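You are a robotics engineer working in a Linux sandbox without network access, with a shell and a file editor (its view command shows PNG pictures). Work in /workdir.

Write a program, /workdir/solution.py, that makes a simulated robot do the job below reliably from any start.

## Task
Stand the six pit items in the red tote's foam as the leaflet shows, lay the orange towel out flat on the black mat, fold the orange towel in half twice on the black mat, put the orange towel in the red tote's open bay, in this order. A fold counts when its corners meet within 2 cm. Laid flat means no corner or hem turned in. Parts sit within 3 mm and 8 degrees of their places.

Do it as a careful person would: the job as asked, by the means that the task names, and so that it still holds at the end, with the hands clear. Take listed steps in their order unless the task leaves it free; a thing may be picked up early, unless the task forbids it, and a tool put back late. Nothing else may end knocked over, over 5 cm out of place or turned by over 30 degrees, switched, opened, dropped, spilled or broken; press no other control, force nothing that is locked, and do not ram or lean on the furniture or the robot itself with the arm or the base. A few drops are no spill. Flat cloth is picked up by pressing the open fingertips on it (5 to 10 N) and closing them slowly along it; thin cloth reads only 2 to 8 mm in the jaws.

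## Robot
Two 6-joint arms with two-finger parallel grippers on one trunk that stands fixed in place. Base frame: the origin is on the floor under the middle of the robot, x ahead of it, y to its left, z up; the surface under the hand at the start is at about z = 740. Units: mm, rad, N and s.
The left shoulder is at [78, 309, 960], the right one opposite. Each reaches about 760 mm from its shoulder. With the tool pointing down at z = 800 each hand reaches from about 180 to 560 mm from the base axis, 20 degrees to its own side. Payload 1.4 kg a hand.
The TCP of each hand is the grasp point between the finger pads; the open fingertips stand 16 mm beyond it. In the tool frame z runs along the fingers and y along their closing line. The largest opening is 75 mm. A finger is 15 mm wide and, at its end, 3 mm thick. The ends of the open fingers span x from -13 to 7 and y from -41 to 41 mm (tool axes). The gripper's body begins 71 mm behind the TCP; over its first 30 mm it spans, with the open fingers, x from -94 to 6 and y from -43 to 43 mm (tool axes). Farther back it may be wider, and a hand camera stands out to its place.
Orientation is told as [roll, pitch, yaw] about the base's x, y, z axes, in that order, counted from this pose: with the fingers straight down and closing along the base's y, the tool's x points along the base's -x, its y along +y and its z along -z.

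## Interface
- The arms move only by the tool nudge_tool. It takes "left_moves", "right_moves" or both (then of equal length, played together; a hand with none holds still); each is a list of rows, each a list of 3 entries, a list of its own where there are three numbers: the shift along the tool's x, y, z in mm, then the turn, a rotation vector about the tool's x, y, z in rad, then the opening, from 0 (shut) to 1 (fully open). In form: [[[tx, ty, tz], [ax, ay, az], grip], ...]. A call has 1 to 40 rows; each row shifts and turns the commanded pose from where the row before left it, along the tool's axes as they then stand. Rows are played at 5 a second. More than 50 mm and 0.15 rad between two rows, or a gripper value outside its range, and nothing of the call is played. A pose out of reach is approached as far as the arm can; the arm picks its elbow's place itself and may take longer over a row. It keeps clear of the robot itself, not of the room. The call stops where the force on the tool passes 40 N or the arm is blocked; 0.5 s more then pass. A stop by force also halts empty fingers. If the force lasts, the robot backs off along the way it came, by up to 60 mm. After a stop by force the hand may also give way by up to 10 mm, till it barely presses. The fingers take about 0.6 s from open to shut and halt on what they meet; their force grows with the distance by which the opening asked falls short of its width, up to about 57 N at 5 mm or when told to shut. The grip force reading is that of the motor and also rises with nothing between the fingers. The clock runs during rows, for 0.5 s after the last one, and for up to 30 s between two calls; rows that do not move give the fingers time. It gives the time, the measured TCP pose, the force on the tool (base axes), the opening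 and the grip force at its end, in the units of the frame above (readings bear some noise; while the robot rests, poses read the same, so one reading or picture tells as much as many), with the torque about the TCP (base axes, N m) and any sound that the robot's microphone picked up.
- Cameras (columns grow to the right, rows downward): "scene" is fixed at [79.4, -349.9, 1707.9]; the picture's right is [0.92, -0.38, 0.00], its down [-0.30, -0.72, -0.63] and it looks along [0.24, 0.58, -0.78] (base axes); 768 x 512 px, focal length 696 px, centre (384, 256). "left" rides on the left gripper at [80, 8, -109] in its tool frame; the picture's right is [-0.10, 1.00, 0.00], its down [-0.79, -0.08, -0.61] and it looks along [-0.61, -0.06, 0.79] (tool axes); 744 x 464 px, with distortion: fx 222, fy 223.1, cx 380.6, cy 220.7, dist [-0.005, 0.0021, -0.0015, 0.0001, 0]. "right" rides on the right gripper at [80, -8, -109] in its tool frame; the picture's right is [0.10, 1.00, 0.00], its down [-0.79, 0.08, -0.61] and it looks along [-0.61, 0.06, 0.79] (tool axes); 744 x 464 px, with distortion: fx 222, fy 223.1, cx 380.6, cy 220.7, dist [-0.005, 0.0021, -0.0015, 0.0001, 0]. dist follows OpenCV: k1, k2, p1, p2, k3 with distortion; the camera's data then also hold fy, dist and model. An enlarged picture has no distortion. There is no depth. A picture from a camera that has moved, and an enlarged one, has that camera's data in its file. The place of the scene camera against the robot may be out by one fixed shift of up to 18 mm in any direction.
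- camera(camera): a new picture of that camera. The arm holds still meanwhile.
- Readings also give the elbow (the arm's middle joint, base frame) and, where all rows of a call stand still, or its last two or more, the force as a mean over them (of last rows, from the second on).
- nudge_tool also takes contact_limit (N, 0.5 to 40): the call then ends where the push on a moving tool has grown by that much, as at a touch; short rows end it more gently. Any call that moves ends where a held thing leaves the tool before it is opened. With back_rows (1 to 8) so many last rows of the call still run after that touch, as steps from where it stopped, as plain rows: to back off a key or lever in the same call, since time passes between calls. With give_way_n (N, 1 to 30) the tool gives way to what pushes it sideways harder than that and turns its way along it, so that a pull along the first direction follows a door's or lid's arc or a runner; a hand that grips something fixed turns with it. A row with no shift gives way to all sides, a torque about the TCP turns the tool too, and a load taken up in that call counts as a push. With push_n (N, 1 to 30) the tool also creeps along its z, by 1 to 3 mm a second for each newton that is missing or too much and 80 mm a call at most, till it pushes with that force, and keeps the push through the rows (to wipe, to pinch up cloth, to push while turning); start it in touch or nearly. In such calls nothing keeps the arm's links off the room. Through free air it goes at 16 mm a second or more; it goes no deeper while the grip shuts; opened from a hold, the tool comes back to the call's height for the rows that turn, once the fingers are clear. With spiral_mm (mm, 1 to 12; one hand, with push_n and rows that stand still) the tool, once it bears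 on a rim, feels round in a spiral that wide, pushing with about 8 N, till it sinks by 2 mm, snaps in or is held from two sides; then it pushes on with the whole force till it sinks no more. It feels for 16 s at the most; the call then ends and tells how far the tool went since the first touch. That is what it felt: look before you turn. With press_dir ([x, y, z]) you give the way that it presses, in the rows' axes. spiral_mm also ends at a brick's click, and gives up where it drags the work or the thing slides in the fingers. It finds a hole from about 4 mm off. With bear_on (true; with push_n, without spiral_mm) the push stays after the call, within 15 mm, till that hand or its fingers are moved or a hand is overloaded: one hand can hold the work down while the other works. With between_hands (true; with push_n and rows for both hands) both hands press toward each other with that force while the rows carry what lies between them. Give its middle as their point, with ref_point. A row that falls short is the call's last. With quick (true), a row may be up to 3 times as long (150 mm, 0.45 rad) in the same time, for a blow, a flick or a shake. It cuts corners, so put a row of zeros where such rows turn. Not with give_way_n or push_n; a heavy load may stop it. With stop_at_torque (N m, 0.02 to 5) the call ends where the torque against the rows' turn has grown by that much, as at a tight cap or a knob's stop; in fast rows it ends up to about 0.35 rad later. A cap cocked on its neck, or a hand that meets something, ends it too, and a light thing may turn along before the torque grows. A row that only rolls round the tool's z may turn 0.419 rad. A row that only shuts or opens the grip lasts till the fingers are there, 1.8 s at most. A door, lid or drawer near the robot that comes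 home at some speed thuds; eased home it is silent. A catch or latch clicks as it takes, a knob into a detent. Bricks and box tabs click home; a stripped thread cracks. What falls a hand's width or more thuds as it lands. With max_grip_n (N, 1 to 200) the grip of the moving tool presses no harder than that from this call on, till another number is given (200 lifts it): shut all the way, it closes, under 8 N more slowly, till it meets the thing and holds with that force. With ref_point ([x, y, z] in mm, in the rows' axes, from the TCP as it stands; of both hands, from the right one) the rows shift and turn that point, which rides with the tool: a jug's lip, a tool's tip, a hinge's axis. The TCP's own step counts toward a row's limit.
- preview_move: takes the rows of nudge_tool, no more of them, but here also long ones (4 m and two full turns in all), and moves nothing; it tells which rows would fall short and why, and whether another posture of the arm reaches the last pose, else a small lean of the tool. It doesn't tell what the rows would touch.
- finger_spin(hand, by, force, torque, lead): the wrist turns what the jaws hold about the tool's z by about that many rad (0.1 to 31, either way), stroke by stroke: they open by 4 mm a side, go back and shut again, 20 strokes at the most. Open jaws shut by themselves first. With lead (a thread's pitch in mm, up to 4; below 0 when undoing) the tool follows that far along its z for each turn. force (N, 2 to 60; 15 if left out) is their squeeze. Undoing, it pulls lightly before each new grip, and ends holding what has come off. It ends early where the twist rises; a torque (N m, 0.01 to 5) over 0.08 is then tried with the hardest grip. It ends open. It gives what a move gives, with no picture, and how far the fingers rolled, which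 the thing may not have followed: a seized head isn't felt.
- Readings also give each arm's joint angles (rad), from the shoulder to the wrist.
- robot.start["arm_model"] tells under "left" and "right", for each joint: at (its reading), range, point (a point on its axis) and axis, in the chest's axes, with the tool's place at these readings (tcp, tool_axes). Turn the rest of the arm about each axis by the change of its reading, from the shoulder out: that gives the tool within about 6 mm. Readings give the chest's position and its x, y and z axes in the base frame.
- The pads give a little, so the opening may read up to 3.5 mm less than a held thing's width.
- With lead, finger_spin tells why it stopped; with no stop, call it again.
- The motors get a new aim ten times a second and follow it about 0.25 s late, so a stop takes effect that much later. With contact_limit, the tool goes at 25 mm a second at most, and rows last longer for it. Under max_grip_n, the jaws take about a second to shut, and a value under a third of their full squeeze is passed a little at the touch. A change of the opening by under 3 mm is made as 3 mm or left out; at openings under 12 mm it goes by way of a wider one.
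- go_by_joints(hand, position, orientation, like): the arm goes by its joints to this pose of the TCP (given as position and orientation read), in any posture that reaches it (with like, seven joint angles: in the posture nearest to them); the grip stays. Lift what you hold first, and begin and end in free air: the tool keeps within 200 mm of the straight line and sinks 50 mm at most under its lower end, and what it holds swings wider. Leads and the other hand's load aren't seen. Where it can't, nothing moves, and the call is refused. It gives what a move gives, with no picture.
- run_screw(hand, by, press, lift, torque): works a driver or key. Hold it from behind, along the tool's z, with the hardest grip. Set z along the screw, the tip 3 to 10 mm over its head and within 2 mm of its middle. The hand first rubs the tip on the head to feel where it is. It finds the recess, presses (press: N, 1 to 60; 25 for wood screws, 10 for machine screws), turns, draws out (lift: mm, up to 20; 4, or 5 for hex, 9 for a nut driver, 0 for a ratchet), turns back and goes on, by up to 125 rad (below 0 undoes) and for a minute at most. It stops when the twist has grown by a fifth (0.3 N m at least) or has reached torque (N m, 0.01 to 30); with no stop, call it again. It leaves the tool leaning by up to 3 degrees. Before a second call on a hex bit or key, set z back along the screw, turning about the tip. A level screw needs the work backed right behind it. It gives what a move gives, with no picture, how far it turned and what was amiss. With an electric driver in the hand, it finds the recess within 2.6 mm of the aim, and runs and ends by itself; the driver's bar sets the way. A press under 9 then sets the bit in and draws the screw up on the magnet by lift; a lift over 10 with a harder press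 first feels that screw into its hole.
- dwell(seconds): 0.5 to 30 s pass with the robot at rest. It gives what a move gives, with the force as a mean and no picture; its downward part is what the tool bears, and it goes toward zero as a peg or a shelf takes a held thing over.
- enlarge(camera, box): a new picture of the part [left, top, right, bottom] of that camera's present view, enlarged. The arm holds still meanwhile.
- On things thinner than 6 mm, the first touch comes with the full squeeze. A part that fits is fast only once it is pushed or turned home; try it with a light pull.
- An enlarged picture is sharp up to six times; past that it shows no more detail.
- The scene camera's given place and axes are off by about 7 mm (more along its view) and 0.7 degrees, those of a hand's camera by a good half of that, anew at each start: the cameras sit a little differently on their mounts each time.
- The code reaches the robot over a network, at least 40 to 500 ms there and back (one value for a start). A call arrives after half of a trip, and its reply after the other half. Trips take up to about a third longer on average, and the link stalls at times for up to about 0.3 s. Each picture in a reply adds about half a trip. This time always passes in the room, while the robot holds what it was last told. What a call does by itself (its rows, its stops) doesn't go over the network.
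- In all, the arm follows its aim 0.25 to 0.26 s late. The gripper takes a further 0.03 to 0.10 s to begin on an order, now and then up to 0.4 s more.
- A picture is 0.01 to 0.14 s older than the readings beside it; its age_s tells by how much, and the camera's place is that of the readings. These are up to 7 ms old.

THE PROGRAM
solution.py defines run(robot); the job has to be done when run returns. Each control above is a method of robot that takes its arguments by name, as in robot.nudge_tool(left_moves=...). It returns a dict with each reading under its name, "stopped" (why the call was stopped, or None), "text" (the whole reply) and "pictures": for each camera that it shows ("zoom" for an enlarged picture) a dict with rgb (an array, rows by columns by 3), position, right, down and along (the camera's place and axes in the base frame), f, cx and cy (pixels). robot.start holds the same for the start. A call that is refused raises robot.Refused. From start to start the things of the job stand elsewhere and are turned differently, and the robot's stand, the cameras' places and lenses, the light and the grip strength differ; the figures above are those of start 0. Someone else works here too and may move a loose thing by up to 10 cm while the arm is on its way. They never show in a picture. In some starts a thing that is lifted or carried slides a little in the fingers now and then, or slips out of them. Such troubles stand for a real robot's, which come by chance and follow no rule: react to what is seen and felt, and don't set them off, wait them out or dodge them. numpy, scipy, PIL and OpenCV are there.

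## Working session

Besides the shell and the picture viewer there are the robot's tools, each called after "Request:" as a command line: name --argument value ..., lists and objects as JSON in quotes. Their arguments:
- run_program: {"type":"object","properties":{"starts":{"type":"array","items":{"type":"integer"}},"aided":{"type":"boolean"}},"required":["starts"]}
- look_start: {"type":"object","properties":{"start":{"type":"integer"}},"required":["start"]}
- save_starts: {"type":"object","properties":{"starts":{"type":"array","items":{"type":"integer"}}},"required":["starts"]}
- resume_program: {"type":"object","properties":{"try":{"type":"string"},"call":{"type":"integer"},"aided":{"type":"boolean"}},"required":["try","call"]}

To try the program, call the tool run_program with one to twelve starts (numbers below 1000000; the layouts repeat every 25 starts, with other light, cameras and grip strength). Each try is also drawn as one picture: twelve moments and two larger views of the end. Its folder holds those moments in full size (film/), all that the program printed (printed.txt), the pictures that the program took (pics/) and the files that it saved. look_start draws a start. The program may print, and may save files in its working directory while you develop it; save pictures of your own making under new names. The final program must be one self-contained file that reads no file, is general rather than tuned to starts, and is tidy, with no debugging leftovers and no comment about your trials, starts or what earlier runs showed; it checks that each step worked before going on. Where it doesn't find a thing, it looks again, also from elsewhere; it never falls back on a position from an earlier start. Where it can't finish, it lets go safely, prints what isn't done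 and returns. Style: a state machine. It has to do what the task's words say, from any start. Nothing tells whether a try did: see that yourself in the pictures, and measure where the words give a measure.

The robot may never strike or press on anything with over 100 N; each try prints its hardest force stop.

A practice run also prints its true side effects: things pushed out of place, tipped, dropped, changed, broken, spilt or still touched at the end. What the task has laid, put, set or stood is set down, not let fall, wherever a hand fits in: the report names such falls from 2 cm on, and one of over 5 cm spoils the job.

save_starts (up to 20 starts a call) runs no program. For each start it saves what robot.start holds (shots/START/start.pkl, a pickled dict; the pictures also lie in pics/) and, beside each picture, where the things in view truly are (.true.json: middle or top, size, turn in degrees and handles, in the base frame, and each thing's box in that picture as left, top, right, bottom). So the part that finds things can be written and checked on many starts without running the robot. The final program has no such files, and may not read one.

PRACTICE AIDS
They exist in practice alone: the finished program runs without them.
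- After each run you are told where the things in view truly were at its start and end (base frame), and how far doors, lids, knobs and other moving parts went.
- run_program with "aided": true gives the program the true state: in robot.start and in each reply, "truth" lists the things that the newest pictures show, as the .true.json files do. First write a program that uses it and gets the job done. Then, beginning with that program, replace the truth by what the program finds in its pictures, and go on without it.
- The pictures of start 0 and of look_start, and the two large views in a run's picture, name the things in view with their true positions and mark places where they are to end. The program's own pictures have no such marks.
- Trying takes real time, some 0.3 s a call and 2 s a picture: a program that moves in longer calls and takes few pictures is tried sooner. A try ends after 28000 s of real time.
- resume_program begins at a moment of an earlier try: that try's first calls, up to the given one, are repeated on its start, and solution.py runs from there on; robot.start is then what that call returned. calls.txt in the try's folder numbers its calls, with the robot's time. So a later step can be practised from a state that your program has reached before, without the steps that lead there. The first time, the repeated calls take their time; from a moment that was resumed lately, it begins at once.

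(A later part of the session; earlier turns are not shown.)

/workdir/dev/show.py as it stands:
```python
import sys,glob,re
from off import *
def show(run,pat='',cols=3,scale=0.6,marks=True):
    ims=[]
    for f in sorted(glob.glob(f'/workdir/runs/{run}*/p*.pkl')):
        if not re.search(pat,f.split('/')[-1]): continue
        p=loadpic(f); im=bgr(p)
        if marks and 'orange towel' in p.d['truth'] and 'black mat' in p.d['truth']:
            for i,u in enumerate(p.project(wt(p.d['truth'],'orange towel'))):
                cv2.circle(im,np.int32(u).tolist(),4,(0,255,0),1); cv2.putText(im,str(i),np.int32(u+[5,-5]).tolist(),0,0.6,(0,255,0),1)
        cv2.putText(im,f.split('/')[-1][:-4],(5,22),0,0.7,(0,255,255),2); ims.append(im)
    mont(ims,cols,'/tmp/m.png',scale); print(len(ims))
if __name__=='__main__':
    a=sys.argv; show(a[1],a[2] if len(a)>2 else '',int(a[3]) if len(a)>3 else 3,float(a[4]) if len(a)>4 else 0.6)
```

```bash
cd /workdir; cat src/40_items.py
```

```text
# ---------------------------------------------------------------- standing the items in the foam

ITEM_GRIP_N = 35
PICK_PLAY, RELEASE_PLAY = 16.0, 8.0
TOTE_ROOM_X, TOTE_ROOM_Y = 30.0, 26.0      # how far the tote can slide before it meets the leaflet or the mat


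def grasps_of(item):
    """Tool poses in the item's frame, as [like turn of the item, kind of grasp], with each kind's width and cost."""
    kinds = []
    for azimuth in np.arange(0, 2 * np.pi / item.symmetry - 0.01, np.pi / 2):
        width = 2 * (item.half[0] if item.round else abs(turn_about(2, azimuth)[:2, 1] @ item.half))
        for lean, back in itertools.product(np.radians(np.arange(-180, 180, 7.5)), (0, 9)):
            if width < FULL_OPENING - 10:
                tool = pose([0, -9 * (item.symmetry == 1), item.grip_height], tool_turn(azimuth, lean))
                kinds.append((tool @ pose([0, 0, -back]), round(width), back / 15 + width / 100))
    tools, widths, costs = map(np.array, zip(*kinds))
    return flat_pose(0, 0, np.arange(item.symmetry) * 2 * np.pi / item.symmetry)[:, None] @ tools, widths, costs


def block_of(item, frame):
    if frame[2, 2] > 0.95:
        return Block(frame, item.half, item.height)
    points = carry(frame, item.points)
    middle, sides, degrees = cv2.minAreaRect(np.float32(points[:, :2]))
    return Block(flat_pose(*middle, np.radians(degrees)), (sides[0] / 2, sides[1] / 2), points[:, 2].max())


def like_turn(item, frame, wanted):
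    """Among the poses in which the item looks as in this one, the one turned most like the wanted pose."""
    count = 360 if item.round else item.symmetry
    frames = frame @ flat_pose(0, 0, np.arange(count) * 2 * np.pi / count)
    return frames[np.sum(frames[:, :3, :3] * wanted[:3, :3], (1, 2)).argmax()]


@dataclass
class Transfer:
    """One pick and place; the grasp is the tool's pose in the item's frame."""
    hand: str
    grasp: np.ndarray
    width: float
    start: np.ndarray
    end: np.ndarray
    into_pocket: bool


class Packer:
    """States that stand the six items in the foam; each state gives the next one."""

    def __init__(self, rig):
        self.rig = rig
        self.poses = {}
        self.item = self.transfer = self.tote_home = None
        self.cramped, self.drawn_out = list(ITEMS.values()), False
        self.setbacks = Counter()
        self.chance = np.random.default_rng(0)

    def undone(self):
        return [f"stand the {name} in the foam" for name in ITEMS if name not in self.rig.filled]

    def begin(self):
        rig = self.rig
        pictures = [rig.look(camera, MAT_CORNERS, margin=8) for camera in ("scene",) + HANDS]
        self.tote_home = rig.calibration.tote
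        self.survey(pictures, 0.5)
        heap = towel_heap(pictures)
        if heap is not None:
            rig.blocks["towel"] = heap
        return self.choose

    def choose(self):
        waiting = [item for name, item in ITEMS.items() if name not in self.rig.filled and self.setbacks[name] < 12]
        if not waiting:
            return self.finish
        for self.item in waiting:
            if self.item.name not in self.poses:
                return self.search
        swept = self.swept_by_tote()
        in_the_way = [item for item in waiting
                      if swept is not None and swept.across(carry(self.poses[item.name], item.points)).min() < 0]
        if swept is not None and not in_the_way:
            return self.draw_tote_out
        self.item = (in_the_way or waiting)[0]
        self.transfer = self.plan(swept)
        return self.hover

    def search(self):
        rig, item = self.rig, self.item
        if self.setbacks[item.name] and self.check_seat(self.view_pocket(self.pocket(item)), item):
            return self.choose
        for hand, target in rig.lookouts():
            rig.go(hand, rig.viewpoint(hand, target, 300), opening=FULL_OPENING)
            rig.look(hand)
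            picture = rig.look(hand, target + at_height(ring(8) * 190, 0.0))
            self.survey([picture], 0.6)
            sure, frame = find_item(picture, item, rig.calibration.tote, tipped=True)
            if sure > 0.3 and self.examine(hand, item, frame):
                return self.choose
        self.setbacks[item.name] += 5
        raise StepFailed(f"the {item.name} is nowhere to be seen")

    def hover(self):
        rig, item, transfer = self.rig, self.item, self.transfer
        tool = transfer.start @ transfer.grasp
        tool[2, 3] = carry(transfer.start, item.points)[:, 2].max() + FINGERTIP + 20
        rig.go(transfer.hand, tool, opening=FULL_OPENING)
        self.survey([rig.look(transfer.hand)], 0.68)
        if not self.examine(transfer.hand, item, self.poses[item.name]):
            raise StepFailed(f"the {item.name} is not where it was seen")
        self.note(item, like_turn(item, self.poses[item.name], transfer.start))
        if length(carry(self.poses[item.name] - transfer.start, item.points)).max() < 7:
            return self.pick
        self.setbacks[item.name] += 0.4
        return self.choose

    def pick(self):
        rig, item, transfer, hand = self.rig, self.item, self.transfer, self.transfer.hand
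        tool = self.poses[item.name] @ transfer.grasp
        rig.grip(hand, transfer.width + PICK_PLAY)
        rig.settle(hand, shifted(tool, (rig.tool(hand)[2, 3] - tool[2, 3] - 10) * UP), within=3.5, tries=3)
        if rig.lower(hand, tool):
            raise StepFailed(f"the fingers met something on their way down to the {item.name}")
        rig.settle(hand, tool, within=1.3, tries=3)
        rig.grip(hand, transfer.width - 1, rows=3, max_grip_n=ITEM_GRIP_N)
        rig.grip(hand, 0)
        if not -4.5 < rig.width(hand) - transfer.width < 2.5:
            raise StepFailed(f"the fingers did not close on the {item.name}")
        grasp = inverse(self.poses[item.name]) @ rig.tool(hand)
        across = carry(inverse(grasp), item.points)[:, 1]
        self.forget(item)
        self.hold(grasp @ pose([0, (across.min() + across.max()) / 2, 0]))
        rig.lift(hand, 25)
        return self.carry_over

    def carry_over(self):
        rig, hand = self.rig, self.transfer.hand
        self.check_hold()
        goal = self.end_tool(32 if self.transfer.into_pocket else 18)
        rig.make_way(hand, goal)
        rig.glide(hand, goal)
        self.look_in_hand()
        return self.insert if self.transfer.into_pocket else self.set_down

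    def insert(self):
        rig, hand = self.rig, self.transfer.hand
        depth = FOAM_TOP - POCKET_FLOOR
        for attempt in range(4):
            if rig.pose_costs(hand, self.end_tool(4)[None], rig.width(hand))[0] >= NEVER:
                raise StepFailed(f"the {self.item.name} sits badly in the fingers")
            rig.settle(hand, self.end_tool(depth + 7), within=1.5)
            self.look_in_hand()
            rig.settle(hand, self.end_tool(depth + 2), within=0.6)
            rig.shift(hand, -24 * UP, speed=3, contact_limit=8)
            if self.height_left() > 3.5:
                rig.shift(hand, -20 * UP, speed=3, contact_limit=6)
            if attempt and self.height_left() > 3.5:
                rig.play({hand: [rig.aim[hand]] * 2}, push_n=8, spiral_mm=4, press_dir=(-rig.tool(hand)[2, :3]).tolist())
            self.check_hold()
            if self.height_left() < 7:
                return self.release
            rig.lift(hand, 22)
            rig.calibration.loosen("tote", [1, 1, 0.005])
        raise StepFailed(f"the {self.item.name} does not go into its pocket")

    def set_down(self):
        self.rig.settle(self.transfer.hand, self.end_tool(6), within=2, tries=3)
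        self.rig.shift(self.transfer.hand, -14 * UP, speed=3, contact_limit=6)
        return self.release

    def release(self):
        rig, item, transfer, hand = self.rig, self.item, self.transfer, self.transfer.hand
        plays = [play for play in (24, 16, 12) if rig.clearance(hand, rig.joints(hand), ("table", "foam", "rim"),
                                                                transfer.width + play) > 2]
        rig.grip(hand, transfer.width + max(plays, default=RELEASE_PLAY), rows=3)
        rig.load[hand] = None
        rig.lift(hand, item.height + 15)
        rig.calibration.loosen("tote", [0.7, 0.7, 0.004])
        self.note(item, transfer.end)
        if transfer.into_pocket:
            rig.filled.add(item.name)
        self.survey([rig.look(hand)], 0.68, but=item)
        if transfer.into_pocket and not self.check_seat(hand, item):
            raise StepFailed(f"the {item.name} is not seated")
        self.setbacks[item.name] += 0.6
        return self.choose

    def draw_tote_out(self):
        self.drag_tote(shifted(self.tote_home, self.tote_shift()), lift=6)
        self.cramped, self.drawn_out = [], True
        return self.choose

    def finish(self):
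        rig = self.rig
        hand = self.view_pocket(rig.calibration.tote @ flat_pose(*FOAM_MIDDLE, 0, FOAM_TOP))
        seated = [self.check_seat(hand, ITEMS[name]) for name in sorted(rig.filled)]
        return self.slide_tote_back if all(seated) else self.choose

    def slide_tote_back(self):
        shift = (self.rig.calibration.tote - self.tote_home)[:3, 3]
        if self.drawn_out and length(shift) > 45 and self.setbacks["tote"] < 3:
            self.setbacks["tote"] += 1
            self.drag_tote(shifted(self.tote_home, [TOTE_ROOM_X, TOTE_ROOM_Y / 2, 0]), lift=0)
        return None

    def recover(self):
        """Sets down what is still held, lets go and rises."""
        rig = self.rig
        if self.item is not None:
            self.setbacks[self.item.name] += 1
        for hand in HANDS:
            if rig.holds(hand) and self.transfer.into_pocket:
                return self.put_aside
            rig.let_go(hand)
        return self.choose if self.tote_home is not None else self.begin

    def put_aside(self):
        rig, transfer = self.rig, self.transfer
        transfer.into_pocket = False
        rig.lift(transfer.hand, 20)
        frames = self.relay_poses(replace(self.item, symmetry=1), False)
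        costs = rig.pose_costs(transfer.hand, frames @ transfer.grasp, transfer.width + PICK_PLAY)
        transfer.end = frames[(costs + frames[:, 1, 3] / 500).argmin()]
        return self.carry_over

    def pocket(self, item):
        return self.rig.calibration.tote @ flat_pose(*item.middle, 0, POCKET_FLOOR)

    def note(self, item, frame):
        self.poses[item.name] = frame
        self.rig.blocks[item.name] = block_of(item, frame)

    def forget(self, item):
        self.poses.pop(item.name, None)
        self.rig.blocks.pop(item.name, None)
        self.rig.filled.discard(item.name)

    def survey(self, pictures, least, but=None):
        """Notes the waiting items that the pictures show in a new place."""
        for name, item in ITEMS.items():
            if name not in self.rig.filled and item is not but:
                sure, frame = max((find_item(picture, item, self.rig.calibration.tote) for picture in pictures),
                                  key=lambda match: match[0])
                if sure > least and (name not in self.poses or self.rig.blocks[name].across(frame[:3, 3]) > 0):
                    self.note(item, frame)

    def examine(self, hand, item, frame):
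        """Finds the item anew in an enlarged picture of its place; tells whether it is there."""
        picture = self.rig.look(hand, carry(frame, item.points), margin=25)
        sure, found = find_item(picture, item, self.rig.calibration.tote, tipped=True, expected=frame)
        self.forget(item)
        if sure > 0.45 or sure > 0.35 and length((found - frame)[:3, 3]) < 6:
            self.note(item, found)
        return item.name in self.poses

    def view_pocket(self, pocket):
        rig, hand = self.rig, self.rig.nearest_hand(pocket[:3, 3])
        rig.go(hand, rig.viewpoint(hand, pocket[:3, 3], self.chance.uniform(200, 280)), opening=FULL_OPENING)
        rig.look(hand)
        return hand

    def check_seat(self, hand, item):
        """Whether the item stands upright and fully down in its pocket, as far as it is in sight."""
        rig = self.rig
        picture = rig.look(hand, carry(self.pocket(item), item.points), margin=25)
        seat = self.pocket(item)
        for name in rig.filled - {item.name}:
            if length(self.poses[name][:2, 3] - picture.eye[:2]) < length(seat[:2, 3] - picture.eye[:2]):
                picture.hide_hull(carry(self.pocket(ITEMS[name]), ITEMS[name].points), 1)
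        frame, fit = fit_item(picture, item.sunk(), seat, np.diag(np.square([0.02, 0.02, 0.02, 0.6, 0.6, 1.5])))
        coloured = not item.hues or match_colour(picture, likeness(picture, item.hues), item.sunk(), seat, 2)[0] > 0.06
        fits = fit.share > 0.45 and abs(frame[2, 3] - seat[2, 3]) < 3.5 and frame[2, 2] > np.cos(np.radians(7))
        hidden = picture.shows(picture.project(carry(seat, item.sunk().points))).mean() < 0.4
        seated = coloured and fits or hidden and item.name in rig.filled
        self.forget(item)
        if seated:
            self.note(item, seat)
            rig.filled.add(item.name)
        return seated

    def grasp_costs(self, hand, frames, play):
        """For each pose of the item and kind of grasp: what it costs, and with which like turn."""
        grasps, widths, extra = grasps_of(self.item)
        tools = frames[:, None, None] @ grasps
        costs = np.zeros(tools.shape[:-2]) + extra
        for width in set(widths):
            costs[..., widths == width] += self.rig.pose_costs(hand, tools[:, :, widths == width], width + play,
                                                               (self.item.name,))
        return costs.min(1), costs.argmin(1)

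    def relay_poses(self, item, tipped, barred=None):
        """Poses on free parts of the mat where the item can be set down and taken anew."""
        spots = at_height(np.array(list(itertools.product(np.arange(-135, 136, 30), np.arange(-200, 201, 40)))), 10.0)
        room = self.rig.distance(spots, (item.name, "table"))
        if barred is not None:
            room = np.minimum(room, barred.across(spots))
        frames = []
        for rest, span in item.resting_poses(tipped):
            free = spots[room >= min(length(carry(rest, item.points)[:, :2]).max() + 15, room.max())]
            for spot in self.chance.permutation(free)[:10 if tipped else 24]:
                frames += [flat_pose(*spot[:2], yaw) @ rest for yaw in np.arange(0, span - 0.1, np.pi / 6)]
        return np.array(frames)

    def plan(self, barred):
        """The first transfer of the cheapest chain that ends in the pocket, or else off the barred area."""
        item, start = self.item, self.poses[self.item.name]
        grasps, widths, _ = grasps_of(item)
        stops = [(start[None], PICK_PLAY), (self.pocket(item)[None], RELEASE_PLAY)]
        for enough in (2.5, NEVER / 2):
            frames = np.concatenate([part for part, _ in stops])
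            costs, turns = np.stack([np.concatenate([self.grasp_costs(hand, *stop) for stop in stops], 1)
                                     for hand in HANDS], 2)
            costs += min(0.3 * int(self.setbacks[item.name]), 1.5) * self.chance.random(costs.shape)
            costs[1] += 2 * np.arccos(-grasps[0, :, 2, 2]) ** 2
            to_go = np.where(np.arange(len(frames)) == 1, 0.0, NEVER)
            for _ in range(3):
                to_go[2:] = (costs[2:] + (costs + to_go[:, None, None]).min(0)).min((1, 2)) + 1.0
            if barred is not None:
                to_go[1], to_go[2:] = NEVER, length(frames[2:, :3, 3] - start[:3, 3]) / 300
            total = costs[0] + costs + to_go[:, None, None]
            end, hand, kind = np.unravel_index(total.argmin(), total.shape)
            if total.min() < enough:
                taken, put = (grasps[int(turns[i, hand, kind]), kind] for i in (0, end))
                return Transfer(HANDS[hand], taken, widths[kind], start, frames[end] @ put @ inverse(taken), end == 1)
            stops.append((self.relay_poses(item, start[2, 2] < 0.9, barred), PICK_PLAY))
        if self.rig.obstacles()["trunk"].across(carry(self.pocket(item), item.points)).min() < 10:
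            self.cramped = [item]
        raise StepFailed(f"no grasp takes the {item.name} to its pocket")

    def hold(self, grasp):
        self.transfer.grasp = grasp
        self.rig.load[self.transfer.hand] = carry(inverse(grasp), self.item.points[::4])

    def check_hold(self):
        if self.rig.width(self.transfer.hand) < self.transfer.width - 8:
            raise StepFailed(f"the {self.item.name} slipped")

    def look_in_hand(self):
        """Measures how the item sits between the fingers."""
        rig, item, hand = self.rig, self.item, self.transfer.hand
        self.check_hold()
        rig.look(hand)
        points = carry(rig.tool(hand) @ inverse(self.transfer.grasp), item.points[item.points[:, 2] < 53])
        picture = rig.look(hand, np.vstack([points, points - 15 * UP]), margin=22)
        tool = rig.tool(hand)
        axes = np.kron(np.eye(2), tool[:3, :3])

        def refit(frame, slid):
            doubt = [0.012, 0.05 * slid, 0.012, 2 * slid, 0.7, 2 * slid]
            return fit_item(picture, item, frame, axes @ np.diag(np.square(doubt)) @ axes.T)

        believed = tool @ inverse(self.transfer.grasp)
        (frame, fit), (slid_frame, slid_fit) = refit(believed, 1), refit(refit(believed, 4)[0], 1)
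        if slid_fit.matched > 1.1 * fit.matched and slid_fit.share > fit.share:
            frame, fit = slid_frame, slid_fit
        if fit.share > 0.4:
            self.hold(inverse(frame) @ tool)

    def end_tool(self, above=0.0):
        end = self.transfer.end
        if self.transfer.into_pocket:
            end = like_turn(self.item, self.pocket(self.item), end)
        return shifted(end @ self.transfer.grasp, above * UP)

    def height_left(self):
        return (self.rig.tool(self.transfer.hand) - self.end_tool())[2, 3]

    def tote_shift(self):
        """The least shift of the tote that brings the cramped pockets out from under the robot's shoulder plate."""
        shifts = np.array([(0, 0, 0)] + [(TOTE_ROOM_X, y, 0) for y in range(-30, 160, 2)], float)
        points = np.vstack([carry(self.tote_home @ flat_pose(*item.middle, 0), item.points) for item in self.cramped])
        room = self.rig.obstacles()["trunk"].across(points + shifts[:, None]).min(1)
        return shifts[np.argmax(np.minimum(room, 10) - 0.02 * length(shifts) - 8 * (length(shifts) > 45))]

    def swept_by_tote(self):
        """The area that has to be free for drawing the tote out; None if it can stay where it is."""
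        if not self.cramped or not (self.drawn_out or self.tote_shift().any()):
            return None
        return Block(shifted(self.tote_home, self.tote_shift()), tuple(TOTE_HALF + 18), RIM_TOP)

    def drag_tote(self, goal, lift):
        """Slides the tote to a pose by a grip on its rim, which is lifted a little to get it onto the mat."""
        rig = self.rig
        grasps = np.array([pose([x, TOTE_HALF[1] - 1.5, RIM_TOP], tool_turn(azimuth, lean))
                           for x in range(-30, 100, 15) for azimuth in (0, np.pi) for lean in (-0.25, 0, 0.25, 0.5)])
        costs = np.array([rig.pose_costs(hand, np.array([rig.calibration.tote, goal])[:, None] @ grasps, 26, ("rim",))
                          for hand in HANDS]).sum(1) + abs(grasps[:, 0, 3] + 15) / 100
        side, best = np.unravel_index(costs.argmin(), costs.shape)
        if costs.min() >= NEVER:
            raise StepFailed("no hand reaches the tote's rim")
        hand = HANDS[side]
        rig.go(hand, shifted(rig.calibration.tote @ grasps[best], 40 * UP), opening=26)
        rig.look(hand)
        tool = rig.calibration.tote @ grasps[best]
        rig.settle(hand, shifted(tool, 28 * UP), within=3, tries=3)
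        if rig.lower(hand, tool):
            raise StepFailed("the fingers met something on their way down to the rim")
        rig.settle(hand, tool, within=1.5, tries=3)
        rig.grip(hand, 0, rows=3, max_grip_n=ITEM_GRIP_N)
        grasp = inverse(rig.calibration.tote) @ rig.tool(hand)
        rig.shift(hand, 2.7 * lift * UP, speed=6)
        for height in (lift, 0):
            blocked = rig.lower(hand, shifted(goal @ grasp, height * UP), limit=20)
            if not blocked:
                rig.settle(hand, shifted(goal @ grasp, height * UP), within=2.5, tries=1)
            tote = rig.tool(hand) @ inverse(grasp)
            rig.calibration.move_tote([*tote[:2, 3], heading(tote[:, 0])])
            rig.look(hand)
            grasp = inverse(shifted(rig.calibration.tote, tote[2, 3] * UP)) @ rig.tool(hand)
            if blocked:
                break
        rig.let_go(hand)
        rig.calibration.loosen("tote", [3, 3, 0.02])
        rig.look(hand)
        for name in rig.filled:
            self.note(ITEMS[name], self.pocket(ITEMS[name]))
        if length((rig.calibration.tote - goal)[:2, 3]) > 9:
            raise StepFailed("the tote did not follow")
```

```bash
cd /workdir/dev; sed -n '/STATE carry_over green/,/STATE choose green.*call 254/p' ../runs/075_start56/log.txt | grep -v "fix \|refit" | cut -c1-230 | head -40; python3 show.py 075_start56 'p(227|231|24[0-9]|254|28[4-9]|29[0-3])' 3 0.6
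```

```text
STATE carry_over green battery tin (array([  29. , -126.6,   39. ]), -3.0, 2) call 224 real 469
  [225] nudge_tool rx23 p[229.1, -178.9, 836.1] F[0.4, 0.5, -1.0] w31.2 g30.4 quick=False t=312.4 real=6.1  
  [226] camera camera=right t=None real=1.2  
  [227] enlarge camera=right box=[260, 118, 517, 278] t=None real=1.4  ['2.89 times; it has an f, cx and cy of its own']
STATE insert green battery tin (array([ -94. , -378.3,   62. ]), 90.0, 15) call 227 real 479
  [228] nudge_tool rx3 p[223.4, -183.2, 832.0] F[0.4, 0.0, 0.9] w31.2 g30.5  t=314.1 real=1.1  
  [229] nudge_tool rx2 p[222.9, -184.8, 830.4] F[-1.4, -1.0, 0.6] w31.2 g30.4  t=315.1 real=0.8  
  [230] nudge_tool rx2 p[221.8, -185.7, 826.4] F[1.2, 0.6, -0.3] w31.2 g30.3  t=316.0 real=0.9  
  [231] camera camera=right t=None real=1.3  
  [232] enlarge camera=right box=[273, 120, 501, 262] t=None real=1.5  ['3.26 times; it has an f, cx and cy of its own']
  [233] nudge_tool rx3 p[224.8, -183.9, 816.8] F[-1.8, -2.0, 0.4] w31.2 g30.2  t=317.7 real=1.1  
  [234] nudge_tool rx2 p[227.9, -181.7, 815.5] F[-1.1, -1.6, 0.3] w31.2 g29.9  t=318.7 real=1.1  
  [235] nudge_tool rx2 p[227.8, -181.1, 815.0] F[-0.5, -1.4, 0.0] w31.2 g30.1  t=319.7 real=0.8  
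  [236] nudge_tool rx2 p[227.4, -181.0, 815.2] F[0.0, 0.3, -0.6] w31.2 g30.2  t=320.6 real=0.7  
  [237] nudge_tool rx2 p[227.4, -181.8, 815.7] F[-1.0, 0.2, -1.1] w31.2 g30.4  t=321.6 real=0.7  
  [238] nudge_tool rx9 p[226.4, -182.5, 811.6] F[-0.1, -1.1, -0.3] w31.2 g29.7 contact_limit=8 t=323.5 real=1.6 stopped in row 7 (right hand): the force on the tool changed by as much as was asked; the commanded pose now lies on t
  [239] nudge_tool rx7 p[226.0, -183.2, 811.8] F[-1.0, -1.4, 1.0] w31.2 g29.9 contact_limit=6 t=324.8 real=1.5 stopped in row 4 (right hand): the force on the tool changed by as much as was asked; the commanded pose now lies on th
  [240] nudge_tool rx2 p[224.4, -184.7, 828.5] F[-0.3, -0.7, -1.1] w31.2 g30.2  t=325.8 real=0.8  
  [241] nudge_tool rx2 p[228.1, -180.3, 826.1] F[-1.6, -2.2, 0.7] w31.2 g30.2  t=326.8 real=0.7  
  [242] nudge_tool rx2 p[229.8, -179.2, 822.2] F[-0.5, 0.7, -0.2] w31.2 g29.6  t=327.7 real=0.8  
  [243] nudge_tool rx2 p[226.3, -181.5, 820.4] F[-0.4, -0.2, 0.7] w31.2 g30.2  t=328.7 real=0.9  
  [244] camera camera=right t=None real=1.3  
  [245] enlarge camera=right box=[273, 118, 505, 263] t=None real=1.3  ['3.20 times; it has an f, cx and cy of its own']
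  [246] nudge_tool rx2 p[224.1, -183.0, 816.9] F[-1.4, -1.9, 0.6] w31.2 g30.0  t=330.2 real=1.4  
  [247] nudge_tool rx2 p[226.3, -180.2, 818.7] F[-3.1, -3.6, -0.3] w31.2 g29.7  t=331.3 real=1.0  
  [248] nudge_tool rx9 p[226.2, -181.4, 815.5] F[0.4, -0.1, -0.4] w31.2 g29.5 contact_limit=8 t=333.0 real=1.6 stopped in row 6 (right hand): the force on the tool changed by as much as was asked; the commanded pose now lies on th
  [249] nudge_tool rx7 p[228.2, -180.0, 813.4] F[-0.1, 0.9, 0.1] w31.2 g29.8 contact_limit=6 t=334.3 real=1.1 stopped in row 4 (right hand): the force on the tool changed by as much as was asked; the commanded pose now lies on the
  [250] nudge_tool rx2 p[228.9, -176.4, 808.8] F[-0.1, -2.9, 9.6] w31.2 g29.9 push_n=8 spiral_mm=4 press_dir=[-0.2643971895207041, -0.000292860290503968, 0.9644138325461756] t=351.7 real=18.7  ['the right tool went since the first
STATE release green battery tin (array([ -92.6, -381.1,   36. ]), 91.0, 15) call 250 real 523
  [251] nudge_tool rx3 p[241.3, -156.0, 788.3] F[0.2, -0.8, -0.1] w44.0 g0.0  t=353.2 real=1.7  
  [252] nudge_tool rx5 p[237.7, -161.4, 832.0] F[1.9, 1.4, -2.9] w44.0 g0.1  t=354.8 real=0.9  
  [253] camera camera=right t=None real=1.4  
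  [254] enlarge camera=right box=[270, 84, 491, 222] t=None real=1.7  ['3.36 times; it has an f, cx and cy of its own']
     check_seat green battery tin 60 0.76 [-0.07 -0.51  1.04] [-0.64  0.35  1.31] mid [ -94.48 -384.93   30.31] tilt 0.52 (array([ -94.8, -381.8,   36. ]), 91.0, 14)
STATE choose green battery tin (array([ -94.8, -381.8,   36. ]), 91.0, 14) call 254 real 529
13
```

View /tmp/m.png

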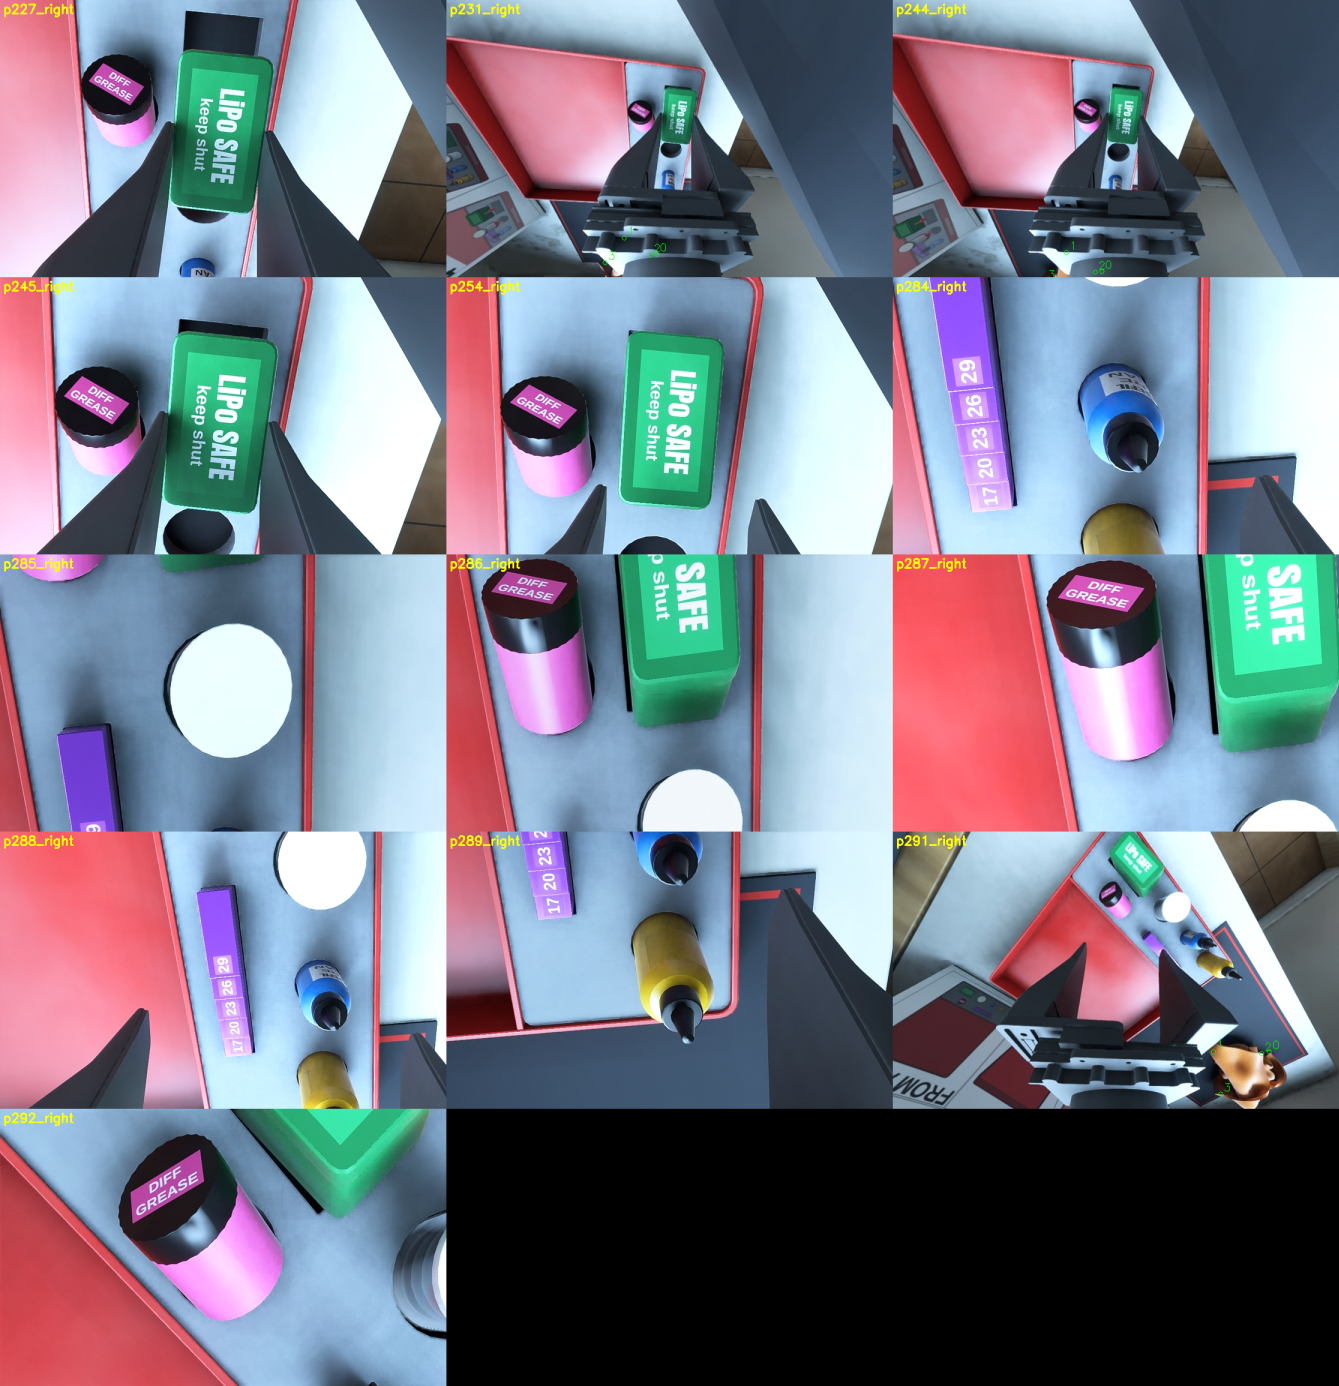

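```bash
cd /workdir; cat src/35_finding.py
```

```text
# ---------------------------------------------------------------- finding the six items

WORK_LOW, WORK_HIGH = np.array([-195.0, -540.0]), np.array([195.0, 320.0])


def turned(*sections):
    return np.vstack([at_height(ring(32) * radius, z) for radius, z in sections])


def boxed(half, low, high, y=0.0, rounding=0.2):
    quarters = ring(32).reshape(4, 8, 2)
    corners = (np.sign(quarters[:, 1:2]) * np.subtract(half, rounding) + rounding * quarters).reshape(-1, 2)
    return np.vstack([at_height(corners + [0, y], z) for z in (low, high)])


@dataclass
class Item:
    """An item as convex parts about the middle of its foot, turned as it stands in its pocket."""
    name: str
    hues: tuple         # degrees, then the least saturation; empty for white
    coloured: list
    dark: list
    grip_height: float
    symmetry: int       # how many turns about its axis leave it alike

    def __post_init__(self):
        self.middle, self.half = POCKETS[self.name]
        self.points = np.vstack(self.coloured + self.dark)
        self.height = self.points[:, 2].max()
        self.round = len(self.half) == 1

    def sunk(self):
        """What shows of the item above the foam when it is seated."""
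        lowest = [-np.inf, -np.inf, FOAM_TOP - POCKET_FLOOR]
        coloured, dark = ([np.maximum(part, lowest) for part in parts if part[:, 2].max() > lowest[2]]
                          for parts in (self.coloured, self.dark))
        return replace(self, coloured=coloured, dark=dark)

    def resting_poses(self, tipped):
        """Its poses on a level surface at the origin, upright first, with the span of distinct yaws."""
        quarter = np.pi / 2
        turns = [np.eye(3), turn_about(1, quarter)]
        turns += [turn_about(1, -quarter)] if self.symmetry == 1 else []
        turns += [turn_about(0, quarter)] if self.symmetry == 2 else []
        turns += [turn_about(1, np.pi)] if self.height < 50 and self.symmetry > 1 else []
        poses = []
        for turn in turns if tipped else turns[:1]:
            points = self.points @ turn.T
            low, high = points.min(0), points.max(0)
            span = 2 * np.pi / (self.symmetry if abs(turn[2, 2]) > 0.5 else 1)
            poses.append((pose(-at_height((low + high) / 2, low[2]), turn), span))
        return poses


ITEMS = {item.name: item for item in [
    Item("pink grease pot", (292, 337, 0.3), [turned((14, 0), (14, 26))], [turned((14, 26), (14, 35))], 30, 24),
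    Item("purple step gauge", (245, 290, 0.35),
         [boxed((7, 18), 0, 29, -22)] + [boxed((7, 5.5), 0, 26 - 3 * i, 1.5 + 11 * i) for i in range(4)], [], 31, 1),
    Item("blue cleaner bottle", (195, 230, 0.6), [turned((10.5, 0.4), (10.5, 45), (7, 51))],
         [turned((7, 51), (7, 59)), turned((3.9, 59), (1.6, 72))], 44, 24),
    Item("yellow oil bottle", (35, 66, 0.5), [turned((13, 0.4), (13, 51), (9.3, 56))],
         [turned((7, 56.5), (7, 65)), turned((3.9, 65), (1.6, 78))], 49, 24),
    Item("green battery tin", (120, 185, 0.35),
         [boxed((15.7, 27.7), 0, 26, rounding=4.4), boxed((16, 28), 26, 34, rounding=4.4)], [], 32, 2),
    Item("clear wheel tube", (), [turned((16, 0), (16, 5)), turned((16, 43), (16, 48))],
         [turned((12.8, 5), (12.8, 43))], 42, 24)]}


def likeness(picture, hues):
    """How much each pixel has the colour, from 0 to 1."""
    hue, saturation, value = cv2.split(cv2.cvtColor(cv2.GaussianBlur(picture.rgb, (0, 0), 0.8), cv2.COLOR_RGB2HSV))
    if not hues:
        mat = picture.project(at_height(np.random.default_rng(0).uniform(-1, 1, (3000, 2)) * MAT_HALF, 0.0))
        mat = picture.sample(value, mat)[picture.shows(mat)]
        dark = np.percentile(mat, 35) if len(mat) > 20 else 50
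        return np.float32(np.clip((value * (1 - saturation) - dark) / (20 + 1.2 * dark) - 0.3, 0, 1) * (saturation < 0.4))
    first, last, least = hues
    return np.float32(((hue > first) & (hue < last)) * np.clip((saturation - least) / 0.12 + 0.5, 0, 1)
                      * np.clip(saturation * value / 10 - 0.8, 0, 1))


def silhouette(picture, item, frame):
    """Points of the item on its visible outline, and the outline's normals in the picture."""
    parts = item.coloured + item.dark
    hulls = []
    for part in parts:
        pixels = picture.project(carry(frame, part))
        order = cv2.convexHull(np.float32(pixels), returnPoints=False).ravel()
        order = np.r_[order, order[0]]
        hulls.append((part[order], pixels[order], unit(np.diff(pixels[order], axis=0))[:, ::-1] * [1, -1]))
    ranges = [length(carry(frame, part).mean(0) - picture.eye) for part in parts]
    spacing = max(3.0, 2.5 * picture.focal[0] / ranges[0])
    points, normals = [], []
    for i, (corners, pixels, outward) in enumerate(hulls):
        way = np.r_[0, np.cumsum(length(np.diff(pixels, axis=0)))]
        stops = np.arange(spacing / 2, way[-1], spacing)
        local = np.column_stack([np.interp(stops, way, column) for column in corners.T])
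        at = picture.project(carry(frame, local))
        seen = picture.shows(at)
        for j, (_, other, other_outward) in enumerate(hulls):
            if j != i and (ranges[j] < ranges[i] or not item.dark):
                seen &= np.sum((at[:, None] - other[:-1]) * other_outward, -1).max(1) > 0.5
        points.append(local[seen])
        normals.append(outward[np.searchsorted(way, stops) - 1][seen])
    return np.vstack(points), np.vstack(normals)


def fit_item(picture, item, frame, cov):
    """The item's pose refined on its outline; cov is the doubt of a twist about its middle."""
    middle = frame @ pose([0, 0, item.height / 2])

    def moved(change):
        return twisted(middle, change) @ pose([0, 0, -item.height / 2])

    def edges_at(change):
        points, normals = silhouette(picture, item, moved(change))
        noise = max(1.0, 0.3 * picture.focal[0] / length(middle[:3, 3] - picture.eye))
        return [Edges(lambda d: picture.project(carry(moved(d), points)), normals,
                      lambda *where: any_step(picture, *where), noise)]

    fit = fit_edges(edges_at, cov)
    return moved(fit.change), fit


def colour_spots(picture, colour, z, size):
    """Places in the work area, at height z, that stand out by the colour; the clearest first."""
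    cell = 3.0
    grid = np.stack(np.meshgrid(*(np.arange(a - 45, b + 45, cell) for a, b in zip(WORK_LOW, WORK_HIGH))), -1)
    pixels = picture.project(at_height(grid, z))
    view = np.float32(picture.sample(colour, pixels) * picture.shows(pixels))
    spots = cv2.GaussianBlur(view, (0, 0), size / cell / 4) - cv2.GaussianBlur(view, (0, 0), size / cell / 1.6)
    peaks = (spots == cv2.dilate(spots, np.ones((15, 15)))) & (spots > 0.08)
    peaks &= ((grid > WORK_LOW) & (grid < WORK_HIGH)).all(-1)
    return grid[peaks][np.argsort(-spots[peaks])]


def match_colour(picture, colour, item, frame, reach):
    """Slides the item's coloured shape over the picture; gives the best pose and how well it agrees."""
    middle = carry(frame, np.vstack(item.coloured)).mean(0)
    at = picture.project(middle)
    step = max(1.0, picture.focal[0] / max(picture.depth(middle), 40))
    parts = [(carry(frame, part), i < len(item.coloured)) for i, part in enumerate(item.coloured + item.dark)]
    half = int(min(abs(picture.project(carry(frame, item.points)) - at).max() / step, 90)) + 5
    shape = np.zeros((2 * half + 1,) * 2, np.uint8)
    for points, coloured in sorted(parts, key=lambda part: -length(part[0].mean(0) - picture.eye)):
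        corners = np.int32(((picture.project(points) - at) / step + half) * 16)
        cv2.fillConvexPoly(shape, cv2.convexHull(corners), int(coloured), shift=4)
    rim = cv2.dilate(shape, np.ones((9, 9))) - shape
    pixels = at + step * (np.moveaxis(np.indices((2 * (half + reach) + 1,) * 2)[::-1], 0, -1) - half - reach)
    window = picture.sample(colour, pixels)
    glare = (picture.sample(picture.rgb, pixels).max(-1) > 240) & (window < 0.5)
    seen = np.float32(picture.shows(pixels) & ~glare)
    window *= seen
    inside, around, area = (cv2.matchTemplate(image, np.float32(mask), cv2.TM_CCORR)
                            for image, mask in ((window, shape), (window, rim), (seen, shape)))
    agreement = inside / (0.6 * area + 0.4 * shape.sum() + 1.5 * around + 1)
    best = np.unravel_index(agreement.argmax(), agreement.shape)
    found = picture.on_plane(at + step * (np.array(best[::-1]) - reach), middle[2])
    return agreement[best], shifted(frame, found - middle)


def ground_height(tote, place):
    """Height of the surface under a place: mat, foam or bay."""
    local = carry(inverse(tote), at_height(place, 0.0)[None])[0, :2]
    if (abs(local - FOAM_MIDDLE) < FOAM_HALF + 3).all():
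        return FOAM_TOP
    return BAY_FLOOR if (abs(local) < TOTE_HALF).all() else 0.0


def find_item(picture, item, tote, tipped=False, expected=None):
    """How sure it is (0 to 1) that the picture shows the item, and its pose on the mat or the tote."""
    colour = likeness(picture, item.hues)
    matches = []
    for face, (rest, span) in enumerate(item.resting_poses(tipped)):
        heights = carry(rest, np.vstack(item.coloured))[:, 2]
        spots = colour_spots(picture, colour, heights.mean() if item.hues else heights.max() - 2, 30)
        for spot in spots[:3 if item.hues else 8]:
            tries = [match_colour(picture, colour, item, flat_pose(*spot, yaw, ground_height(tote, spot)) @ rest, 28)
                     for yaw in np.arange(0, span - 0.1, np.radians(10))]
            _, frame = max(tries, key=lambda match: match[0])
            for yaw in np.arange(0, span - 0.1, np.pi):
                either_way = frame @ inverse(rest) @ flat_pose(0, 0, yaw) @ rest
                matches.append((match_colour(picture, colour, item, either_way, 14), 0.85 if face else 1.0))
    matches = sorted(matches, key=lambda match: -match[0][0] * match[1])[:4 + 2 * tipped]
    if expected is not None:
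        matches.append(((match_colour(picture, colour, item, expected, 3)[0], expected), 1.0))
    found = [(0.0, None)]
    for (agreement, frame), likely in matches:
        if agreement > 0.2 and ((WORK_LOW - 40 < frame[:2, 3]) & (frame[:2, 3] < WORK_HIGH + 40)).all():
            frame, fit = fit_item(picture, item, frame, np.diag(np.square([0.003, 0.003, 0.08, 2.5, 2.5, 0.3])))
            found.append((likely * agreement ** 0.4 * fit.share ** 0.6, frame))
    return max(found, key=lambda match: match[0])


def towel_pixels(picture):
    """How much of each pixel the towel covers. Bright light turns it yellow; pale orange is reflected light."""
    rgb = cv2.GaussianBlur(picture.rgb, (0, 0), 0.8)
    hue, saturation, value = cv2.split(cv2.cvtColor(rgb, cv2.COLOR_RGB2HSV))
    glare = np.clip((value - 200) / 45, 0, 1)
    orange = (hue > 12) & (hue < 38 + 18 * glare) & (saturation > 0.42 - 0.2 * glare) & (saturation * value > 10)
    _, labels, stats, _ = cv2.connectedComponentsWithStats(cv2.erode(np.uint8(orange), np.ones((4, 4))))
    core = np.uint8((labels > 0) & (stats[labels, cv2.CC_STAT_AREA] > 150))
    chroma = saturation * value * cv2.dilate(core, np.ones((8, 8)), anchor=(3, 3))
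    return np.maximum(cv2.erode(core, np.ones((3, 3))), chroma / np.maximum(cv2.dilate(chroma, np.ones((7, 7))), 12))


def add_bleached(picture):
    """Sheen and sunlight can bleach the towel to white, which tells it only from the black mat."""
    r, g, b = cv2.split(cv2.GaussianBlur(picture.rgb, (0, 0), 0.8))
    pale = (r > 100) & (r > 1.15 * b) & (g > b) & (g > 0.55 * r) | (np.minimum(r, g) > 180)
    pixels = np.argwhere(cv2.erode(np.uint8(pale & (picture.covered == 0)), np.ones((3, 3))))
    on_mat = (abs(picture.on_plane(pixels[:, ::-1], 0.0)[:, :2]) < MAT_HALF - 4).all(1)
    picture.orange[tuple(pixels[on_mat].T)] = 1


def towel_heap(pictures):
    """The crumpled towel as an obstacle: where all the pictures that show the place are orange."""
    grid = np.stack(np.meshgrid(np.arange(-220, 221, 5.0), np.arange(-280, 321, 5.0)), -1)
    votes = np.zeros(grid.shape[:2])
    for picture in pictures:
        pixels = picture.project(at_height(grid, 12.0))
        orange = cv2.dilate(picture.orange, np.ones((7, 7)))
        votes += picture.shows(pixels) * np.where(picture.sample(orange, pixels) > 0.5, 1, -1)
    count, labels, stats, _ = cv2.connectedComponentsWithStats(np.uint8(votes > 0))
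    if count < 2 or stats[1:, 4].max() < 100:
        return None
    return Heap(cv2.convexHull(np.float32(grid[labels == 1 + stats[1:, 4].argmax()]))[:, 0], 85.0)
```

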